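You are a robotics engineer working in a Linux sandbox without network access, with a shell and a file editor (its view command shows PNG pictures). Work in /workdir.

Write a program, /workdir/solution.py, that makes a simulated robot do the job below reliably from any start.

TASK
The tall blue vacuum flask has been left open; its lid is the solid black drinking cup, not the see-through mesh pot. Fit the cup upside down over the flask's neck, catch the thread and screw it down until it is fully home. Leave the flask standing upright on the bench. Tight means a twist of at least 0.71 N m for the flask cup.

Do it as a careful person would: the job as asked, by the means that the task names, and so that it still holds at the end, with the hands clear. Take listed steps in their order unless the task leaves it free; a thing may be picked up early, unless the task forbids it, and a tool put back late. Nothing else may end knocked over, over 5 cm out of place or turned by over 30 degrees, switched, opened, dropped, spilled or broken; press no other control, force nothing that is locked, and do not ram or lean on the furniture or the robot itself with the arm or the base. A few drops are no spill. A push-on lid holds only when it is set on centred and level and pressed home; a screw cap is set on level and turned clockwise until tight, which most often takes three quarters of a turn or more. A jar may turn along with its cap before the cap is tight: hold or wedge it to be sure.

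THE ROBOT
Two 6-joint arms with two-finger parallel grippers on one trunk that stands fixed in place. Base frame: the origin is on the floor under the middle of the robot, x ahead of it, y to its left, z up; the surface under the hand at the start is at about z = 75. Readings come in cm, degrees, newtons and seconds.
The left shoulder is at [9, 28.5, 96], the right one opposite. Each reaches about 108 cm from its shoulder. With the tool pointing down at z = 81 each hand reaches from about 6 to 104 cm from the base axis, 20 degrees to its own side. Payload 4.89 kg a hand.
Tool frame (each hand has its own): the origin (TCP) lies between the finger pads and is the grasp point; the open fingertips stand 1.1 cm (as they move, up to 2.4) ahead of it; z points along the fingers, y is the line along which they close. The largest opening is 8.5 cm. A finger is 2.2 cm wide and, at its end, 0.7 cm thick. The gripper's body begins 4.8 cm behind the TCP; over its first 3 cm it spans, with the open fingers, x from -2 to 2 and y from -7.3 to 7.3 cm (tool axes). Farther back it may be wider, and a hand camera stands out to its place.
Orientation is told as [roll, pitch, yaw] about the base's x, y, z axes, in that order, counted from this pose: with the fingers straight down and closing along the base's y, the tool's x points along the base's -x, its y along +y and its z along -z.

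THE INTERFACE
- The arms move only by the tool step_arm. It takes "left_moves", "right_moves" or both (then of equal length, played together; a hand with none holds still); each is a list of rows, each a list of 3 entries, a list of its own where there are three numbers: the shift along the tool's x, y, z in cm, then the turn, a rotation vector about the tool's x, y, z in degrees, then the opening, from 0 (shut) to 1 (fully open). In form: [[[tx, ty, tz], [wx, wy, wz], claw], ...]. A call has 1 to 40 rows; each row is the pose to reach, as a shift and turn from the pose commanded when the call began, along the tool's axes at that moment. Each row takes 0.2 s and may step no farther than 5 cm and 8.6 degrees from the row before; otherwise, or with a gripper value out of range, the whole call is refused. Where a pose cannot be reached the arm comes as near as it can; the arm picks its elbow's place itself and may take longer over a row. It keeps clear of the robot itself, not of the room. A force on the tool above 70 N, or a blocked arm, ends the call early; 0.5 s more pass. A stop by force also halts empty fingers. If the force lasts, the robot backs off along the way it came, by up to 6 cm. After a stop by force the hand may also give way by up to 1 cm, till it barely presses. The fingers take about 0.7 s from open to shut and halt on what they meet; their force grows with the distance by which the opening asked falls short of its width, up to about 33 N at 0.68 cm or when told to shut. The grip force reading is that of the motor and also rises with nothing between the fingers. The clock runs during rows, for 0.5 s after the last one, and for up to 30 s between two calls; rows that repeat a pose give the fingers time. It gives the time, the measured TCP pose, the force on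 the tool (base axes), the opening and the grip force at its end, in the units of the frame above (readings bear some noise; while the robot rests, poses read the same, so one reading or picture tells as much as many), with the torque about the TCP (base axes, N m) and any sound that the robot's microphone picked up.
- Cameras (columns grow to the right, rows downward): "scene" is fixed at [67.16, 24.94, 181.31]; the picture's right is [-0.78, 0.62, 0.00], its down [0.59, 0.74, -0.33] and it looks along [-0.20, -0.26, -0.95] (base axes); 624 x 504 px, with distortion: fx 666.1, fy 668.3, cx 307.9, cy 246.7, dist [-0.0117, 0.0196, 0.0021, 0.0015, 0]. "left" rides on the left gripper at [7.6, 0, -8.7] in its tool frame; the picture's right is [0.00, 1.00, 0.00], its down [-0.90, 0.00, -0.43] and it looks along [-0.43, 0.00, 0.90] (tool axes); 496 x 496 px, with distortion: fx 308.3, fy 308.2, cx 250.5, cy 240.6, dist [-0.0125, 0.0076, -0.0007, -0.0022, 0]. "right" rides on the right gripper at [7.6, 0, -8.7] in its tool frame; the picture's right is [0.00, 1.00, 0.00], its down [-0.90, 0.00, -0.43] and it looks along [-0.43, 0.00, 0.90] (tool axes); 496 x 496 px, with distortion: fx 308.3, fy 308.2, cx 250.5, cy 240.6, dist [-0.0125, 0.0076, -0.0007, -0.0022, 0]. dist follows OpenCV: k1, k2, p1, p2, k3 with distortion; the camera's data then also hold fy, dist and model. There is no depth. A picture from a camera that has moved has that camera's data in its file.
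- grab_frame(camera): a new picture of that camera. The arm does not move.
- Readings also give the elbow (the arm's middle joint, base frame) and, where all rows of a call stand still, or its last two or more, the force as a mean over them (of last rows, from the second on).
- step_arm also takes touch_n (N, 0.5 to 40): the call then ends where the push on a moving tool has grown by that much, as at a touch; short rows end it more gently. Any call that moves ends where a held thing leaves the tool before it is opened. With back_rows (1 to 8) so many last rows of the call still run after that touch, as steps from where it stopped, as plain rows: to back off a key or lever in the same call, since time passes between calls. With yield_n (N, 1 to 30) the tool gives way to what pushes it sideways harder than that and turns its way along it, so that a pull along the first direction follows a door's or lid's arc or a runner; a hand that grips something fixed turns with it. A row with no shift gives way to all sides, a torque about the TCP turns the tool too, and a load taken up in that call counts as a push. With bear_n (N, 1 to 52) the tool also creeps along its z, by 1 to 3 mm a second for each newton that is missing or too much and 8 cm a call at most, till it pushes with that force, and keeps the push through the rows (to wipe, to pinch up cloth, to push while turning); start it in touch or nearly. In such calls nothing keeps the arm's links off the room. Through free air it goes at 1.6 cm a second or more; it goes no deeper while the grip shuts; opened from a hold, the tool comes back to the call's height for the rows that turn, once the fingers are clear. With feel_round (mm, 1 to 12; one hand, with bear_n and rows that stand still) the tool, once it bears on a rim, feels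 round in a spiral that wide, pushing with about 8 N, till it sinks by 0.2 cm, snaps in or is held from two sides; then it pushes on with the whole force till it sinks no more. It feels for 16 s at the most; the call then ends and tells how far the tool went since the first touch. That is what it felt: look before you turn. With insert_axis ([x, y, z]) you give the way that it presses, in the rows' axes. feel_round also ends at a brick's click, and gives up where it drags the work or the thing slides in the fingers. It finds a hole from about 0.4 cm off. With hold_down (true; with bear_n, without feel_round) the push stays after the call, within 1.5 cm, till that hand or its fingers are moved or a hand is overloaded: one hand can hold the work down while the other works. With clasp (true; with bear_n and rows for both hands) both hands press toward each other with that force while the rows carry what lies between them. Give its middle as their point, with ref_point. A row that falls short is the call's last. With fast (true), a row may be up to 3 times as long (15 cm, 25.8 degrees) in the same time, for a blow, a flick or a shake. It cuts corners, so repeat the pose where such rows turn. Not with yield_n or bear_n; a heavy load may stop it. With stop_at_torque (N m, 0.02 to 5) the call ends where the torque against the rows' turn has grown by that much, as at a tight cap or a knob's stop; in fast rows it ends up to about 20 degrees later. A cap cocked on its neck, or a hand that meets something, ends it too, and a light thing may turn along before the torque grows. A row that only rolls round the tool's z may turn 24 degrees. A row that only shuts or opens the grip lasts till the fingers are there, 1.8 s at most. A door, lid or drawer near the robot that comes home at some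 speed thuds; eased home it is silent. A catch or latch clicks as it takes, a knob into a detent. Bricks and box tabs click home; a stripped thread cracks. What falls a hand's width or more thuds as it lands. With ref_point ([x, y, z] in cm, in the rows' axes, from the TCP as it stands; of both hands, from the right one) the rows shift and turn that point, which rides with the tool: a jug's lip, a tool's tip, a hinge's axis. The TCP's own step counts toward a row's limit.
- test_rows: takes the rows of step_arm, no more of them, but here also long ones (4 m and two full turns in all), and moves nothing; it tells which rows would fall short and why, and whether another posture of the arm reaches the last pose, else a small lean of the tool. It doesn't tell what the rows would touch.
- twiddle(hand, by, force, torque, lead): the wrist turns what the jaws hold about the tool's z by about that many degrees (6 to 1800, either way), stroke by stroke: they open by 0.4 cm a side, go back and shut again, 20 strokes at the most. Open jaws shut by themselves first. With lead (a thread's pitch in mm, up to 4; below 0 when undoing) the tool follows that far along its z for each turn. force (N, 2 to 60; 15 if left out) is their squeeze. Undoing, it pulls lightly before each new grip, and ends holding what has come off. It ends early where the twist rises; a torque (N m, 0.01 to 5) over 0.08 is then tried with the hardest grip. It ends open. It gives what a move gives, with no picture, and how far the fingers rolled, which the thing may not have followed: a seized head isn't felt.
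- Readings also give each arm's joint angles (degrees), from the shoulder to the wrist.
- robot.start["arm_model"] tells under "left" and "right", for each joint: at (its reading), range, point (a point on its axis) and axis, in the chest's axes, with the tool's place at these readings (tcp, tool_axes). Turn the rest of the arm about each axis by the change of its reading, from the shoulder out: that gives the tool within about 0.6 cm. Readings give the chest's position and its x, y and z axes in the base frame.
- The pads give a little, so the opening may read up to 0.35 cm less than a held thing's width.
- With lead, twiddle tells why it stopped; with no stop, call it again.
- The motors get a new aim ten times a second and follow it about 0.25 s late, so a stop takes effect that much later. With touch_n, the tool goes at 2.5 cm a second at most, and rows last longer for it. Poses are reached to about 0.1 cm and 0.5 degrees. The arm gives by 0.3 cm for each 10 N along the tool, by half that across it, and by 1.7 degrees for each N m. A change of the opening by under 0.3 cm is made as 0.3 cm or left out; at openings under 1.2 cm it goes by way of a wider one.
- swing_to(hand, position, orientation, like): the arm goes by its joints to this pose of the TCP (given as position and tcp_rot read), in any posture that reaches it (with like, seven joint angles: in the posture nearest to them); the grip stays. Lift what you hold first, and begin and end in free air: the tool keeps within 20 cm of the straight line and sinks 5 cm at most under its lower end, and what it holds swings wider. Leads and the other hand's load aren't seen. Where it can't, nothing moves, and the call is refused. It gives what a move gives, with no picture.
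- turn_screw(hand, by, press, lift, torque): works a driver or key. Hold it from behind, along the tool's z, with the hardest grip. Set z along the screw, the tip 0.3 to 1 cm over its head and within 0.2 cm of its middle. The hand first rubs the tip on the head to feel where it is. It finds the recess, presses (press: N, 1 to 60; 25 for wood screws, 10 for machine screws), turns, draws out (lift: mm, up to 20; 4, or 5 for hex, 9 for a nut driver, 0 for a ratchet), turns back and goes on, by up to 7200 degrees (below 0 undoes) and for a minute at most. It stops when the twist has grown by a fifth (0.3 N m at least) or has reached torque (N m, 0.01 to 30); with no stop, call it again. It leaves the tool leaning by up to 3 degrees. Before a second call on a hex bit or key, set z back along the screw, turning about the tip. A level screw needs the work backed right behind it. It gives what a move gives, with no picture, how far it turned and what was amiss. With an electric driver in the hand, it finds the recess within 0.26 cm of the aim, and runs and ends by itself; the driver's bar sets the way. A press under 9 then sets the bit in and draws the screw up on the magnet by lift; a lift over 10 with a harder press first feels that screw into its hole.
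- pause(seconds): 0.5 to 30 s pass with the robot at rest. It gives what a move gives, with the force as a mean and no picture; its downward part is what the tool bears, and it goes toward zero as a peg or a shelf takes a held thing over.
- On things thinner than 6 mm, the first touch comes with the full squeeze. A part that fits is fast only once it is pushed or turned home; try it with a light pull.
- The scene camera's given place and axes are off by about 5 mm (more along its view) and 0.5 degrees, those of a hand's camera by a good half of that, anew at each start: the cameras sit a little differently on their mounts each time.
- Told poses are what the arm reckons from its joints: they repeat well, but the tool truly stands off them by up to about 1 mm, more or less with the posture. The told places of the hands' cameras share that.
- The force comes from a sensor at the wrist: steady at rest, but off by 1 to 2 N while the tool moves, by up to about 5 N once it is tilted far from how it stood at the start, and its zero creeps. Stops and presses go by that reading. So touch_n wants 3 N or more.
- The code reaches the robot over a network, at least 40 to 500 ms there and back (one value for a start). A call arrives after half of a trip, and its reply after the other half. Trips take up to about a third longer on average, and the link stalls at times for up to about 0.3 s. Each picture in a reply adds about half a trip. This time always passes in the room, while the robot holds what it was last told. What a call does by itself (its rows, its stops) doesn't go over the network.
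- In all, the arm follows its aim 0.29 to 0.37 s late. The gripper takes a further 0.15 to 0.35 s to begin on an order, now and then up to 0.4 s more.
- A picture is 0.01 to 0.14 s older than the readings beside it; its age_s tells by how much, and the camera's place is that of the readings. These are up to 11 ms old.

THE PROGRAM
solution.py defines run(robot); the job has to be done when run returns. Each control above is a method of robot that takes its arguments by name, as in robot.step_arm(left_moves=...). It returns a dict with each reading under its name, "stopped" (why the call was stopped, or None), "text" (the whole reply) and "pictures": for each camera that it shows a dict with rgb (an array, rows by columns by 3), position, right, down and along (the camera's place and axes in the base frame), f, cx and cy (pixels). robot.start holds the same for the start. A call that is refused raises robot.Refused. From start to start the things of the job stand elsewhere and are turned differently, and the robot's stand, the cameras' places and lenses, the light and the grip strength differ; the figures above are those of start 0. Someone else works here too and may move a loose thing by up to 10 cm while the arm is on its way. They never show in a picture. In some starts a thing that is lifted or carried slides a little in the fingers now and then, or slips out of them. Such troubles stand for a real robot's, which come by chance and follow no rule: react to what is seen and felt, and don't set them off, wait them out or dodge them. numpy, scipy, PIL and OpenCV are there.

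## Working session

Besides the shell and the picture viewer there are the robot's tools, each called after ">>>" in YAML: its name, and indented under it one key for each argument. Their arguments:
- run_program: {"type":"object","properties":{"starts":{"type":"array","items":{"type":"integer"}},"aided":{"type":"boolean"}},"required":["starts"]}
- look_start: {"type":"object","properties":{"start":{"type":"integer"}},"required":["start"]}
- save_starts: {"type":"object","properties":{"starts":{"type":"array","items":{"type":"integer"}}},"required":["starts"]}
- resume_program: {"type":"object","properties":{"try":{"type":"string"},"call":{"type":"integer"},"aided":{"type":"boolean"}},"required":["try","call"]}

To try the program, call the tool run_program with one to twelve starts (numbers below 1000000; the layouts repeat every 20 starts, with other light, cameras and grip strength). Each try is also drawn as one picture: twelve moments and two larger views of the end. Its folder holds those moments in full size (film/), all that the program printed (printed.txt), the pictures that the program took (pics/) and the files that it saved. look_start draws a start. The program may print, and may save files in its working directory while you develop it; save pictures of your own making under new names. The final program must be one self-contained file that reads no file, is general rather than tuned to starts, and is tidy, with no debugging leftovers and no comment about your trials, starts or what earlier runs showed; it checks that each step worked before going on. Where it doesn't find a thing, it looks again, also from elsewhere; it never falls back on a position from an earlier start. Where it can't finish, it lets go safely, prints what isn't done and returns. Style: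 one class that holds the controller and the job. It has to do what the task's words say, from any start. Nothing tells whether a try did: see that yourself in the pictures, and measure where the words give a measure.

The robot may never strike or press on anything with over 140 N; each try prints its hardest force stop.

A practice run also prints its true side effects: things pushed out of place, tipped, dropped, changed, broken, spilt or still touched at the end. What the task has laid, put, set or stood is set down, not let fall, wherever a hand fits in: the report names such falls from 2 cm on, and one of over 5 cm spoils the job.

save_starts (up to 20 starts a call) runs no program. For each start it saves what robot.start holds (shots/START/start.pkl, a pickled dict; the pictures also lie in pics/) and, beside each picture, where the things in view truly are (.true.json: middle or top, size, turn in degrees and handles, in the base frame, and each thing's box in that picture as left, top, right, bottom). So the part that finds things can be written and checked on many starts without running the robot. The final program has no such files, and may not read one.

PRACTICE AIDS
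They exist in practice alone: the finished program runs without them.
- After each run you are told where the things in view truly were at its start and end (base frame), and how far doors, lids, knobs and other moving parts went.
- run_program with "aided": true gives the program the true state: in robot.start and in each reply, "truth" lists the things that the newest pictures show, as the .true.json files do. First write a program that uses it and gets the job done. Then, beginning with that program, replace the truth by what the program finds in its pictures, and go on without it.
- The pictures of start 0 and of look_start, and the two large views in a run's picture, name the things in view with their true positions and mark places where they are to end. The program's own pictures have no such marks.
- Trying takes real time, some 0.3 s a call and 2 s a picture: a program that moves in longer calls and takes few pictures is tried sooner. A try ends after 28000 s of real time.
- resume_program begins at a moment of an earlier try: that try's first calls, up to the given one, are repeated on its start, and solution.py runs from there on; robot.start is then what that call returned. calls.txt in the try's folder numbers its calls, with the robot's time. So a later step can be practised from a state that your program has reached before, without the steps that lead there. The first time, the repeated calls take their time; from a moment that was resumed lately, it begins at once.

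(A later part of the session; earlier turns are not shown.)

View /workdir/runs/027_start207/film.png

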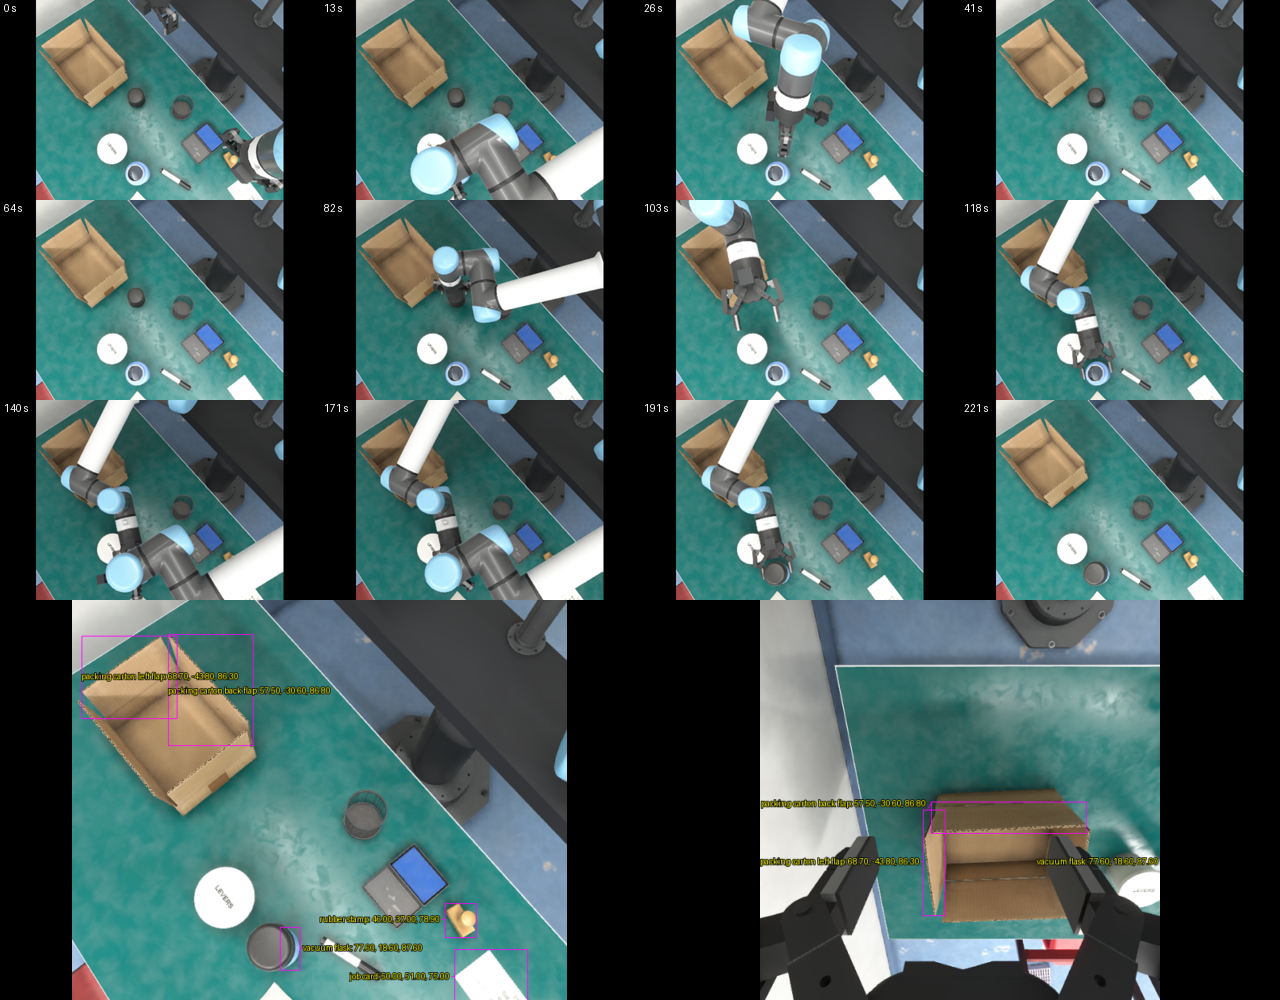

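>>> run_program:
  starts: [210,211,212,213,214,215,216,217,218,219]

```text
start 210: the program ran to its end; ended at 199 s after 92 calls; force stops 0; side effects: none; picture: runs/028_start210/film.png
truly, at the start (base frame, cm): vacuum flask middle [60.5, 14.9, 87.6], turned 129.0 degrees; packing carton right flap middle [62.3, -16.3, 86.3], turned to 5.0 degrees (shut -90.0, open 60.0); packing carton back flap middle [52.5, -30.5, 86.8], turned to 4.0 degrees (shut -90.0, open 60.0); pen pot middle [43.0, 9.0, 79.9], turned 90.0 degrees
truly, at the end (base frame, cm): vacuum flask middle [60.4, 15.0, 87.6], turned 127.0 degrees; packing carton back flap middle [52.5, -30.5, 86.8], turned to 4.0 degrees (shut -90.0, open 60.0); flask cup middle [60.4, 15.0, 98.2], turned -114.0 degrees; packing carton left flap middle [63.7, -43.8, 86.3], turned to 7.0 degrees (shut -90.0, open 60.0); rubber stamp middle [41.0, 37.0, 78.9], turned -100.0 degrees; packing carton right flap middle [62.3, -16.3, 86.3], turned to 5.0 degrees (shut -90.0, open 60.0); job card middle [45.0, 51.0, 75.0], turned -94.0 degrees
truly, parts that move: packing carton right flap turns from -90 (shut) to 60 (open) degrees: 5 at the start, 5 to 5 on the way, 5 at the end; packing carton back flap turns from -90 (shut) to 60 (open) degrees: 4 at the start, 4 to 4 on the way, 4 at the end; packing carton left flap turns from -90 (shut) to 60 (open) degrees: 7 at the start, 7 to 7 on the way, 7 at the end; packing carton front flap turns from -90 (shut) to 60 (open) degrees: 6 at the start, 6 to 6 on the way, 6 at the end
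Done: the cup is screwed home on the flask with 0.98 N m.

start 211: the program ran to its end; ended at 219 s after 91 calls; force stops 0; side effects: none; picture: runs/028_start211/film.png
truly, at the start (base frame, cm): vacuum flask middle [50.2, 11.2, 87.6], turned -126.0 degrees; packing carton right flap middle [57.3, -16.4, 86.3], turned to 5.0 degrees (shut -90.0, open 60.0); packing carton back flap middle [47.5, -30.5, 86.8], turned to 4.0 degrees (shut -90.0, open 60.0)
truly, at the end (base frame, cm): vacuum flask middle [50.2, 11.1, 87.6], turned -129.0 degrees; packing carton back flap middle [47.5, -30.5, 86.8], turned to 4.0 degrees (shut -90.0, open 60.0); flask cup middle [50.2, 11.1, 98.2], turned -112.0 degrees; packing carton left flap middle [58.7, -43.8, 86.3], turned to 7.0 degrees (shut -90.0, open 60.0); rubber stamp middle [36.0, 37.0, 78.9], turned -100.0 degrees; packing carton right flap middle [57.3, -16.4, 86.3], turned to 5.0 degrees (shut -90.0, open 60.0); packing carton front flap middle [68.7, -29.4, 86.7], turned to 6.0 degrees (shut -90.0, open 60.0); ink pad middle [40.0, 25.0, 75.8], turned -90.0 degrees; job card middle [40.0, 51.0, 75.0], turned -94.0 degrees
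truly, parts that move: packing carton right flap turns from -90 (shut) to 60 (open) degrees: 5 at the start, 5 to 5 on the way, 5 at the end; packing carton back flap turns from -90 (shut) to 60 (open) degrees: 4 at the start, 4 to 4 on the way, 4 at the end; packing carton front flap turns from -90 (shut) to 60 (open) degrees: 6 at the start, 6 to 6 on the way, 6 at the end; packing carton left flap turns from -90 (shut) to 60 (open) degrees: 7 at the start, 7 to 7 on the way, 7 at the end
Done: the cup is screwed home on the flask with 0.97 N m.

start 212: the program ran to its end; ended at 527 s after 218 calls; force stops 0; side effects: none; picture: runs/028_start212/film.png
truly, at the start (base frame, cm): vacuum flask middle [48.0, 6.4, 87.6], turned -5.0 degrees; packing carton right flap middle [57.3, -21.4, 86.3], turned to 5.0 degrees (shut -90.0, open 60.0); packing carton back flap middle [47.5, -35.6, 86.8], turned to 4.0 degrees (shut -90.0, open 60.0); packing carton front flap middle [68.7, -34.4, 86.7], turned to 6.0 degrees (shut -90.0, open 60.0); flask cup middle [50.0, -12.0, 78.3], turned 90.0 degrees; packing carton left flap middle [58.7, -48.8, 86.3], turned to 7.0 degrees (shut -90.0, open 60.0)
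truly, at the end (base frame, cm): vacuum flask middle [48.1, 6.3, 87.6], turned -9.0 degrees; packing carton back flap middle [47.5, -35.6, 86.8], turned to 4.0 degrees (shut -90.0, open 60.0); packing carton left flap middle [58.7, -48.8, 86.3], turned to 7.0 degrees (shut -90.0, open 60.0); flask cup middle [48.1, 6.3, 98.2], turned -105.0 degrees; packing carton right flap middle [57.3, -21.4, 86.3], turned to 5.0 degrees (shut -90.0, open 60.0); rubber stamp middle [36.0, 32.0, 78.9], turned -100.0 degrees; packing carton front flap middle [68.7, -34.4, 86.7], turned to 6.0 degrees (shut -90.0, open 60.0); packing carton middle [58.0, -35.0, 78.1], turned 93.0 degrees
truly, parts that move: packing carton right flap turns from -90 (shut) to 60 (open) degrees: 5 at the start, 5 to 5 on the way, 5 at the end; packing carton back flap turns from -90 (shut) to 60 (open) degrees: 4 at the start, 4 to 4 on the way, 4 at the end; packing carton front flap turns from -90 (shut) to 60 (open) degrees: 6 at the start, 6 to 6 on the way, 6 at the end; packing carton left flap turns from -90 (shut) to 60 (open) degrees: 7 at the start, 7 to 7 on the way, 7 at the end
Setback: the cup slipped from the right hand.
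Setback: the cup slipped from the right hand.
Done: the cup is screwed home on the flask with 1.04 N m.

start 213: the program ran to its end; ended at 209 s after 93 calls; force stops 0; side effects: none; picture: runs/028_start213/film.png
truly, at the start (base frame, cm): vacuum flask middle [53.0, 4.1, 87.6], turned 33.0 degrees; packing carton right flap middle [57.3, -16.4, 86.3], turned to 5.0 degrees (shut -90.0, open 60.0); packing carton back flap middle [47.5, -30.6, 86.8], turned to 4.0 degrees (shut -90.0, open 60.0); packing carton front flap middle [68.7, -29.4, 86.7], turned to 6.0 degrees (shut -90.0, open 60.0); white tub lid middle [70.0, 5.0, 82.9], turned 90.0 degrees; marker pen middle [58.0, 29.0, 75.9], turned 110.0 degrees; pen pot middle [38.0, 9.0, 79.9], turned 90.0 degrees; packing carton left flap middle [58.7, -43.8, 86.3], turned to 7.0 degrees (shut -90.0, open 60.0); ink pad middle [40.0, 25.0, 75.8], turned -90.0 degrees; rubber stamp middle [36.0, 37.0, 78.9], turned -100.0 degrees
truly, at the end (base frame, cm): vacuum flask middle [53.0, 4.2, 87.6], turned 24.0 degrees; packing carton back flap middle [47.5, -30.6, 86.8], turned to 4.0 degrees (shut -90.0, open 60.0); packing carton left flap middle [58.7, -43.8, 86.3], turned to 7.0 degrees (shut -90.0, open 60.0); flask cup middle [53.0, 4.2, 98.2], turned -114.0 degrees; rubber stamp middle [36.0, 37.0, 78.9], turned -100.0 degrees; packing carton right flap middle [57.3, -16.4, 86.3], turned to 5.0 degrees (shut -90.0, open 60.0); packing carton front flap middle [68.7, -29.4, 86.7], turned to 6.0 degrees (shut -90.0, open 60.0); ink pad middle [40.0, 25.0, 75.8], turned -90.0 degrees; job card middle [40.0, 51.0, 75.0], turned -94.0 degrees
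truly, parts that move: packing carton right flap turns from -90 (shut) to 60 (open) degrees: 5 at the start, 5 to 5 on the way, 5 at the end; packing carton back flap turns from -90 (shut) to 60 (open) degrees: 4 at the start, 4 to 4 on the way, 4 at the end; packing carton front flap turns from -90 (shut) to 60 (open) degrees: 6 at the start, 6 to 6 on the way, 6 at the end; packing carton left flap turns from -90 (shut) to 60 (open) degrees: 7 at the start, 7 to 7 on the way, 7 at the end
Done: the cup is screwed home on the flask with 0.96 N m.

start 214: the program ran to its end; ended at 246 s after 93 calls; force stops 0; side effects: none; picture: runs/028_start214/film.png
truly, at the start (base frame, cm): vacuum flask middle [62.3, -0.6, 87.6], turned -164.0 degrees; packing carton back flap middle [57.5, -35.5, 86.8], turned to 4.0 degrees (shut -90.0, open 60.0); packing carton right flap middle [67.3, -21.3, 86.3], turned to 5.0 degrees (shut -90.0, open 60.0); pen pot middle [48.0, 4.0, 79.9], turned 90.0 degrees; packing carton left flap middle [68.7, -48.8, 86.3], turned to 7.0 degrees (shut -90.0, open 60.0); ink pad middle [50.0, 20.0, 75.8], turned -90.0 degrees; packing carton front flap middle [78.7, -34.4, 86.7], turned to 6.0 degrees (shut -90.0, open 60.0); rubber stamp middle [46.0, 32.0, 78.9], turned -100.0 degrees
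truly, at the end (base frame, cm): vacuum flask middle [62.4, -0.5, 87.6], turned -170.0 degrees; packing carton back flap middle [57.5, -35.5, 86.8], turned to 4.0 degrees (shut -90.0, open 60.0); rubber stamp middle [46.0, 32.0, 78.9], turned -100.0 degrees; packing carton left flap middle [68.7, -48.8, 86.3], turned to 7.0 degrees (shut -90.0, open 60.0); packing carton right flap middle [67.3, -21.3, 86.3], turned to 5.0 degrees (shut -90.0, open 60.0)
truly, parts that move: packing carton back flap turns from -90 (shut) to 60 (open) degrees: 4 at the start, 4 to 4 on the way, 4 at the end; packing carton right flap turns from -90 (shut) to 60 (open) degrees: 5 at the start, 5 to 5 on the way, 5 at the end; packing carton left flap turns from -90 (shut) to 60 (open) degrees: 7 at the start, 7 to 7 on the way, 7 at the end; packing carton front flap turns from -90 (shut) to 60 (open) degrees: 6 at the start, 6 to 6 on the way, 6 at the end
Done: the cup is screwed home on the flask with 0.90 N m.

start 215: the program ran to its end; ended at 206 s after 91 calls; force stops 0; side effects: none; picture: runs/028_start215/film.png
truly, at the start (base frame, cm): vacuum flask middle [56.1, 18.9, 87.6], turned 154.0 degrees; packing carton right flap middle [57.3, -11.4, 86.3], turned to 5.0 degrees (shut -90.0, open 60.0); marker pen middle [58.0, 34.0, 75.9], turned 110.0 degrees; packing carton back flap middle [47.5, -25.6, 86.8], turned to 4.0 degrees (shut -90.0, open 60.0); rubber stamp middle [36.0, 42.0, 78.9], turned -100.0 degrees; ink pad middle [40.0, 30.0, 75.8], turned -90.0 degrees; flask cup middle [50.0, -2.0, 78.3], turned 90.0 degrees; white tub lid middle [70.0, 10.0, 82.9], turned 90.0 degrees; pen pot middle [38.0, 14.0, 79.9], turned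 90.0 degrees; mug middle [64.0, 56.0, 79.7], turned -130.0 degrees
truly, at the end (base frame, cm): vacuum flask middle [56.1, 19.0, 87.6], turned 150.0 degrees; packing carton back flap middle [47.5, -25.6, 86.8], turned to 4.0 degrees (shut -90.0, open 60.0); flask cup middle [56.1, 19.0, 98.2], turned -111.0 degrees; packing carton left flap middle [58.7, -38.8, 86.3], turned to 7.0 degrees (shut -90.0, open 60.0); rubber stamp middle [36.0, 42.0, 78.9], turned -100.0 degrees; packing carton front flap middle [68.7, -24.4, 86.7], turned to 6.0 degrees (shut -90.0, open 60.0); packing carton right flap middle [57.3, -11.4, 86.3], turned to 5.0 degrees (shut -90.0, open 60.0)
truly, parts that move: packing carton right flap turns from -90 (shut) to 60 (open) degrees: 5 at the start, 5 to 5 on the way, 5 at the end; packing carton back flap turns from -90 (shut) to 60 (open) degrees: 4 at the start, 4 to 4 on the way, 4 at the end; packing carton left flap turns from -90 (shut) to 60 (open) degrees: 7 at the start, 7 to 7 on the way, 7 at the end; packing carton front flap turns from -90 (shut) to 60 (open) degrees: 6 at the start, 6 to 6 on the way, 6 at the end
Done: the cup is screwed home on the flask with 0.97 N m.

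start 216: the program ran to its end; ended at 217 s after 91 calls; force stops 0; side effects: none; picture: runs/028_start216/film.png
truly, at the start (base frame, cm): vacuum flask middle [55.1, 5.8, 87.6], turned -53.0 degrees; packing carton back flap middle [47.5, -30.6, 86.8], turned to 4.0 degrees (shut -90.0, open 60.0); packing carton right flap middle [57.3, -16.4, 86.3], turned to 5.0 degrees (shut -90.0, open 60.0); packing carton front flap middle [68.7, -29.4, 86.7], turned to 6.0 degrees (shut -90.0, open 60.0); packing carton left flap middle [58.7, -43.8, 86.3], turned to 7.0 degrees (shut -90.0, open 60.0); flask cup middle [50.0, -7.0, 78.3], turned 90.0 degrees; packing carton middle [58.0, -30.0, 78.1], turned 93.0 degrees; marker pen middle [58.0, 29.0, 75.9], turned 110.0 degrees; white tub lid middle [70.0, 5.0, 82.9], turned 90.0 degrees; pen pot middle [38.0, 9.0, 79.9], turned 90.0 degrees; ink pad middle [40.0, 25.0, 75.8], turned -90.0 degrees; rubber stamp middle [36.0, 37.0, 78.9], turned -100.0 degrees
truly, at the end (base frame, cm): vacuum flask middle [54.9, 5.8, 87.6], turned -57.0 degrees; packing carton back flap middle [47.5, -30.6, 86.8], turned to 4.0 degrees (shut -90.0, open 60.0); packing carton left flap middle [58.7, -43.8, 86.3], turned to 7.0 degrees (shut -90.0, open 60.0); flask cup middle [54.9, 5.8, 98.2], turned -119.0 degrees; packing carton right flap middle [57.3, -16.4, 86.3], turned to 5.0 degrees (shut -90.0, open 60.0); packing carton front flap middle [68.7, -29.4, 86.7], turned to 6.0 degrees (shut -90.0, open 60.0); ink pad middle [40.0, 25.0, 75.8], turned -90.0 degrees
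truly, parts that move: packing carton back flap turns from -90 (shut) to 60 (open) degrees: 4 at the start, 4 to 4 on the way, 4 at the end; packing carton right flap turns from -90 (shut) to 60 (open) degrees: 5 at the start, 5 to 5 on the way, 5 at the end; packing carton front flap turns from -90 (shut) to 60 (open) degrees: 6 at the start, 6 to 6 on the way, 6 at the end; packing carton left flap turns from -90 (shut) to 60 (open) degrees: 7 at the start, 7 to 7 on the way, 7 at the end
Done: the cup is screwed home on the flask with 0.99 N m.

start 217: the program ran to its end; ended at 204 s after 95 calls; force stops 0; side effects: none; picture: runs/028_start217/film.png
truly, at the start (base frame, cm): vacuum flask middle [68.5, 0.4, 87.6], turned -91.0 degrees; packing carton back flap middle [57.5, -35.6, 86.8], turned to 4.0 degrees (shut -90.0, open 60.0); packing carton right flap middle [67.3, -21.4, 86.3], turned to 5.0 degrees (shut -90.0, open 60.0); pen pot middle [48.0, 4.0, 79.9], turned 90.0 degrees; packing carton left flap middle [68.7, -48.8, 86.3], turned to 7.0 degrees (shut -90.0, open 60.0); ink pad middle [50.0, 20.0, 75.8], turned -90.0 degrees; flask cup middle [60.0, -12.0, 78.3], turned 90.0 degrees; rubber stamp middle [46.0, 32.0, 78.9], turned -100.0 degrees; packing carton front flap middle [78.7, -34.4, 86.7], turned to 6.0 degrees (shut -90.0, open 60.0)
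truly, at the end (base frame, cm): vacuum flask middle [68.5, 0.4, 87.6], turned -103.0 degrees; packing carton back flap middle [57.5, -35.6, 86.8], turned to 4.0 degrees (shut -90.0, open 60.0); rubber stamp middle [46.0, 32.0, 78.9], turned -100.0 degrees; packing carton left flap middle [68.7, -48.8, 86.3], turned to 7.0 degrees (shut -90.0, open 60.0); packing carton right flap middle [67.3, -21.4, 86.3], turned to 5.0 degrees (shut -90.0, open 60.0); job card middle [50.0, 46.0, 75.0], turned -94.0 degrees
truly, parts that move: packing carton back flap turns from -90 (shut) to 60 (open) degrees: 4 at the start, 4 to 4 on the way, 4 at the end; packing carton right flap turns from -90 (shut) to 60 (open) degrees: 5 at the start, 5 to 5 on the way, 5 at the end; packing carton left flap turns from -90 (shut) to 60 (open) degrees: 7 at the start, 7 to 7 on the way, 7 at the end; packing carton front flap turns from -90 (shut) to 60 (open) degrees: 6 at the start, 6 to 6 on the way, 6 at the end
Done: the cup is screwed home on the flask with 0.97 N m.

start 218: the program ran to its end; ended at 329 s after 156 calls; force stops 0; side effects: none; picture: runs/028_start218/film.png
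truly, at the start (base frame, cm): vacuum flask middle [57.6, 14.3, 87.6], turned 6.0 degrees; marker pen middle [58.0, 29.0, 75.9], turned 110.0 degrees; rubber stamp middle [36.0, 37.0, 78.9], turned -100.0 degrees; ink pad middle [40.0, 25.0, 75.8], turned -90.0 degrees; pen pot middle [38.0, 9.0, 79.9], turned 90.0 degrees; packing carton right flap middle [57.3, -16.4, 86.3], turned to 5.0 degrees (shut -90.0, open 60.0); packing carton back flap middle [47.5, -30.6, 86.8], turned to 4.0 degrees (shut -90.0, open 60.0); white tub lid middle [70.0, 5.0, 82.9], turned 90.0 degrees
truly, at the end (base frame, cm): vacuum flask middle [57.5, 14.4, 87.6], turned -2.0 degrees; packing carton back flap middle [47.5, -30.6, 86.8], turned to 4.0 degrees (shut -90.0, open 60.0); flask cup middle [57.5, 14.4, 98.2], turned -84.0 degrees; packing carton left flap middle [58.7, -43.8, 86.3], turned to 7.0 degrees (shut -90.0, open 60.0); packing carton right flap middle [57.3, -16.4, 86.3], turned to 5.0 degrees (shut -90.0, open 60.0); packing carton front flap middle [68.7, -29.4, 86.7], turned to 6.0 degrees (shut -90.0, open 60.0)
truly, parts that move: packing carton right flap turns from -90 (shut) to 60 (open) degrees: 5 at the start, 5 to 5 on the way, 5 at the end; packing carton back flap turns from -90 (shut) to 60 (open) degrees: 4 at the start, 4 to 4 on the way, 4 at the end; packing carton left flap turns from -90 (shut) to 60 (open) degrees: 7 at the start, 7 to 7 on the way, 7 at the end; packing carton front flap turns from -90 (shut) to 60 (open) degrees: 6 at the start, 6 to 6 on the way, 6 at the end
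Setback: the cup slipped from the right hand.
Done: the cup is screwed home on the flask with 1.09 N m.

start 219: the program ran to its end; ended at 204 s after 93 calls; force stops 0; side effects: none; picture: runs/028_start219/film.png
truly, at the start (base frame, cm): vacuum flask middle [56.0, 16.3, 87.6], turned -142.0 degrees; packing carton back flap middle [52.5, -25.6, 86.8], turned to 4.0 degrees (shut -90.0, open 60.0); packing carton right flap middle [62.3, -11.4, 86.3], turned to 5.0 degrees (shut -90.0, open 60.0); pen pot middle [43.0, 14.0, 79.9], turned 90.0 degrees; flask cup middle [55.0, -2.0, 78.3], turned 90.0 degrees; ink pad middle [45.0, 30.0, 75.8], turned -90.0 degrees; rubber stamp middle [41.0, 42.0, 78.9], turned -100.0 degrees; packing carton front flap middle [73.7, -24.4, 86.7], turned to 6.0 degrees (shut -90.0, open 60.0); marker pen middle [63.0, 34.0, 75.9], turned 110.0 degrees
truly, at the end (base frame, cm): vacuum flask middle [55.9, 16.2, 87.6], turned -146.0 degrees; packing carton back flap middle [52.5, -25.6, 86.8], turned to 4.0 degrees (shut -90.0, open 60.0); flask cup middle [55.9, 16.2, 98.2], turned -113.0 degrees; packing carton left flap middle [63.7, -38.8, 86.3], turned to 7.0 degrees (shut -90.0, open 60.0); rubber stamp middle [41.0, 42.0, 78.9], turned -100.0 degrees; ink pad middle [45.0, 30.0, 75.8], turned -90.0 degrees
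truly, parts that move: packing carton back flap turns from -90 (shut) to 60 (open) degrees: 4 at the start, 4 to 4 on the way, 4 at the end; packing carton right flap turns from -90 (shut) to 60 (open) degrees: 5 at the start, 5 to 5 on the way, 5 at the end; packing carton front flap turns from -90 (shut) to 60 (open) degrees: 6 at the start, 6 to 6 on the way, 6 at the end; packing carton left flap turns from -90 (shut) to 60 (open) degrees: 7 at the start, 7 to 7 on the way, 7 at the end
Done: the cup is screwed home on the flask with 0.93 N m.
```

View /workdir/runs/028_start214/film.png

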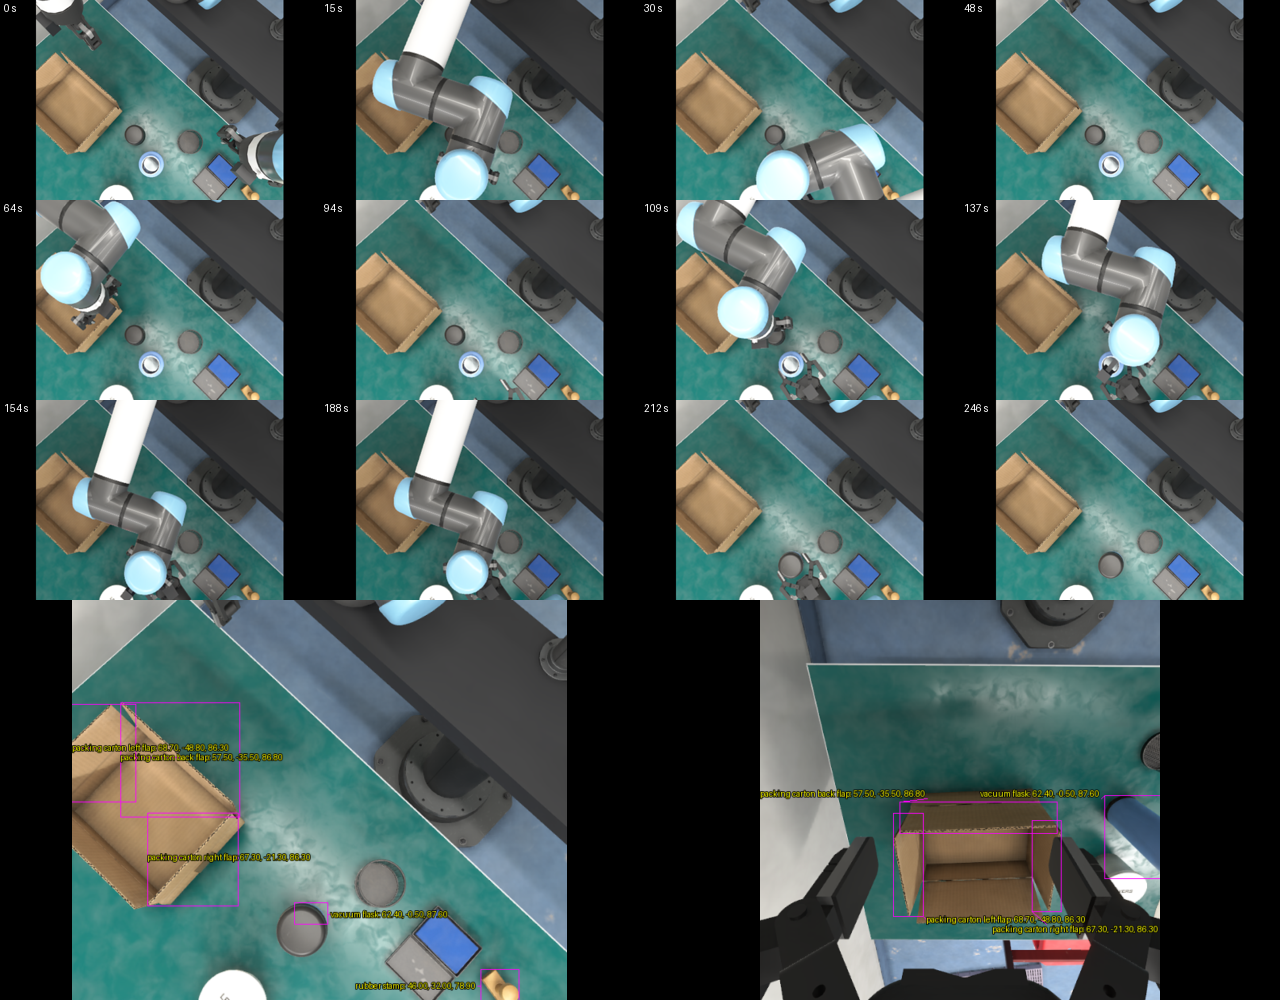

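View /workdir/runs/028_start217/film.png

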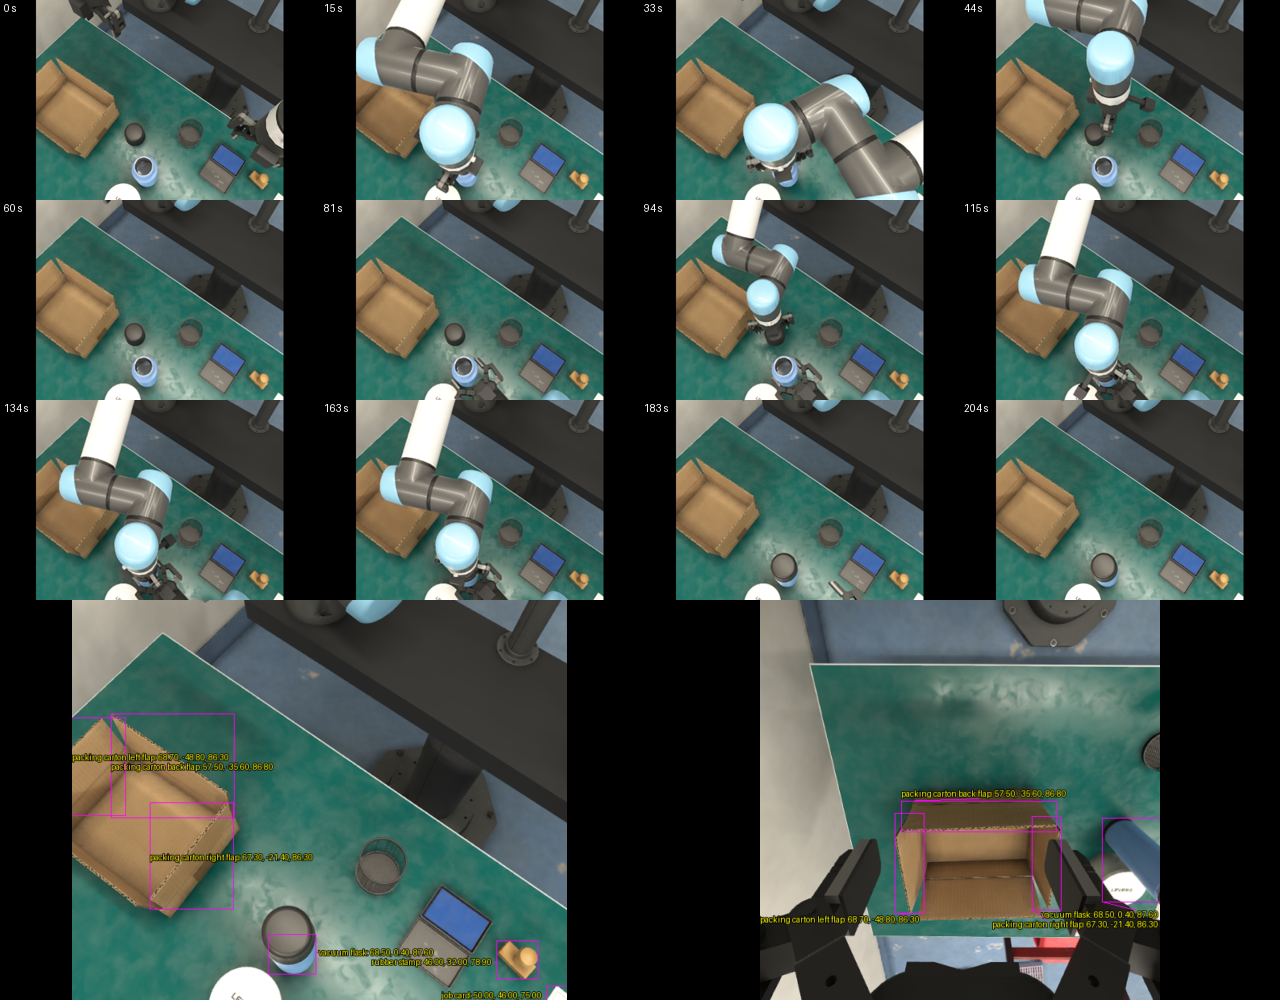

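```bash
cd /workdir && wc -l solution.py && python -m py_compile solution.py && echo compiled && grep -nE "open\(|pickle|imread|imwrite|truth|np\.load|np\.save" solution.py; for d in runs/027_* runs/028_*; do echo "== $d"; tail -n 4 $d/printed.txt; done
```

```text
1037 solution.py
compiled
== runs/027_start200
Done: the cup is screwed home on the flask with 1.00 N m.
== runs/027_start201
Done: the cup is screwed home on the flask with 1.01 N m.
== runs/027_start202
Setback: the cup slipped from the right hand.
Done: the cup is screwed home on the flask with 1.04 N m.
== runs/027_start203
Done: the cup is screwed home on the flask with 1.08 N m.
== runs/027_start204
Done: the cup is screwed home on the flask with 0.97 N m.
== runs/027_start205
Setback: the cup slipped from the right hand.
Done: the cup is screwed home on the flask with 0.99 N m.
== runs/027_start206
Done: the cup is screwed home on the flask with 0.98 N m.
== runs/027_start207
Done: the cup is screwed home on the flask with 1.08 N m.
== runs/027_start208
Setback: the cup slipped from the right hand.
Setback: the cup slipped from the right hand.
Done: the cup is screwed home on the flask with 1.02 N m.
== runs/027_start209
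Done: the cup is screwed home on the flask with 1.06 N m.
== runs/028_start210
Done: the cup is screwed home on the flask with 0.98 N m.
== runs/028_start211
Done: the cup is screwed home on the flask with 0.97 N m.
== runs/028_start212
Setback: the cup slipped from the right hand.
Setback: the cup slipped from the right hand.
Done: the cup is screwed home on the flask with 1.04 N m.
== runs/028_start213
Done: the cup is screwed home on the flask with 0.96 N m.
== runs/028_start214
Done: the cup is screwed home on the flask with 0.90 N m.
== runs/028_start215
Done: the cup is screwed home on the flask with 0.97 N m.
== runs/028_start216
Done: the cup is screwed home on the flask with 0.99 N m.
== runs/028_start217
Done: the cup is screwed home on the flask with 0.97 N m.
== runs/028_start218
Setback: the cup slipped from the right hand.
Done: the cup is screwed home on the flask with 1.09 N m.
== runs/028_start219
Done: the cup is screwed home on the flask with 0.93 N m.
```

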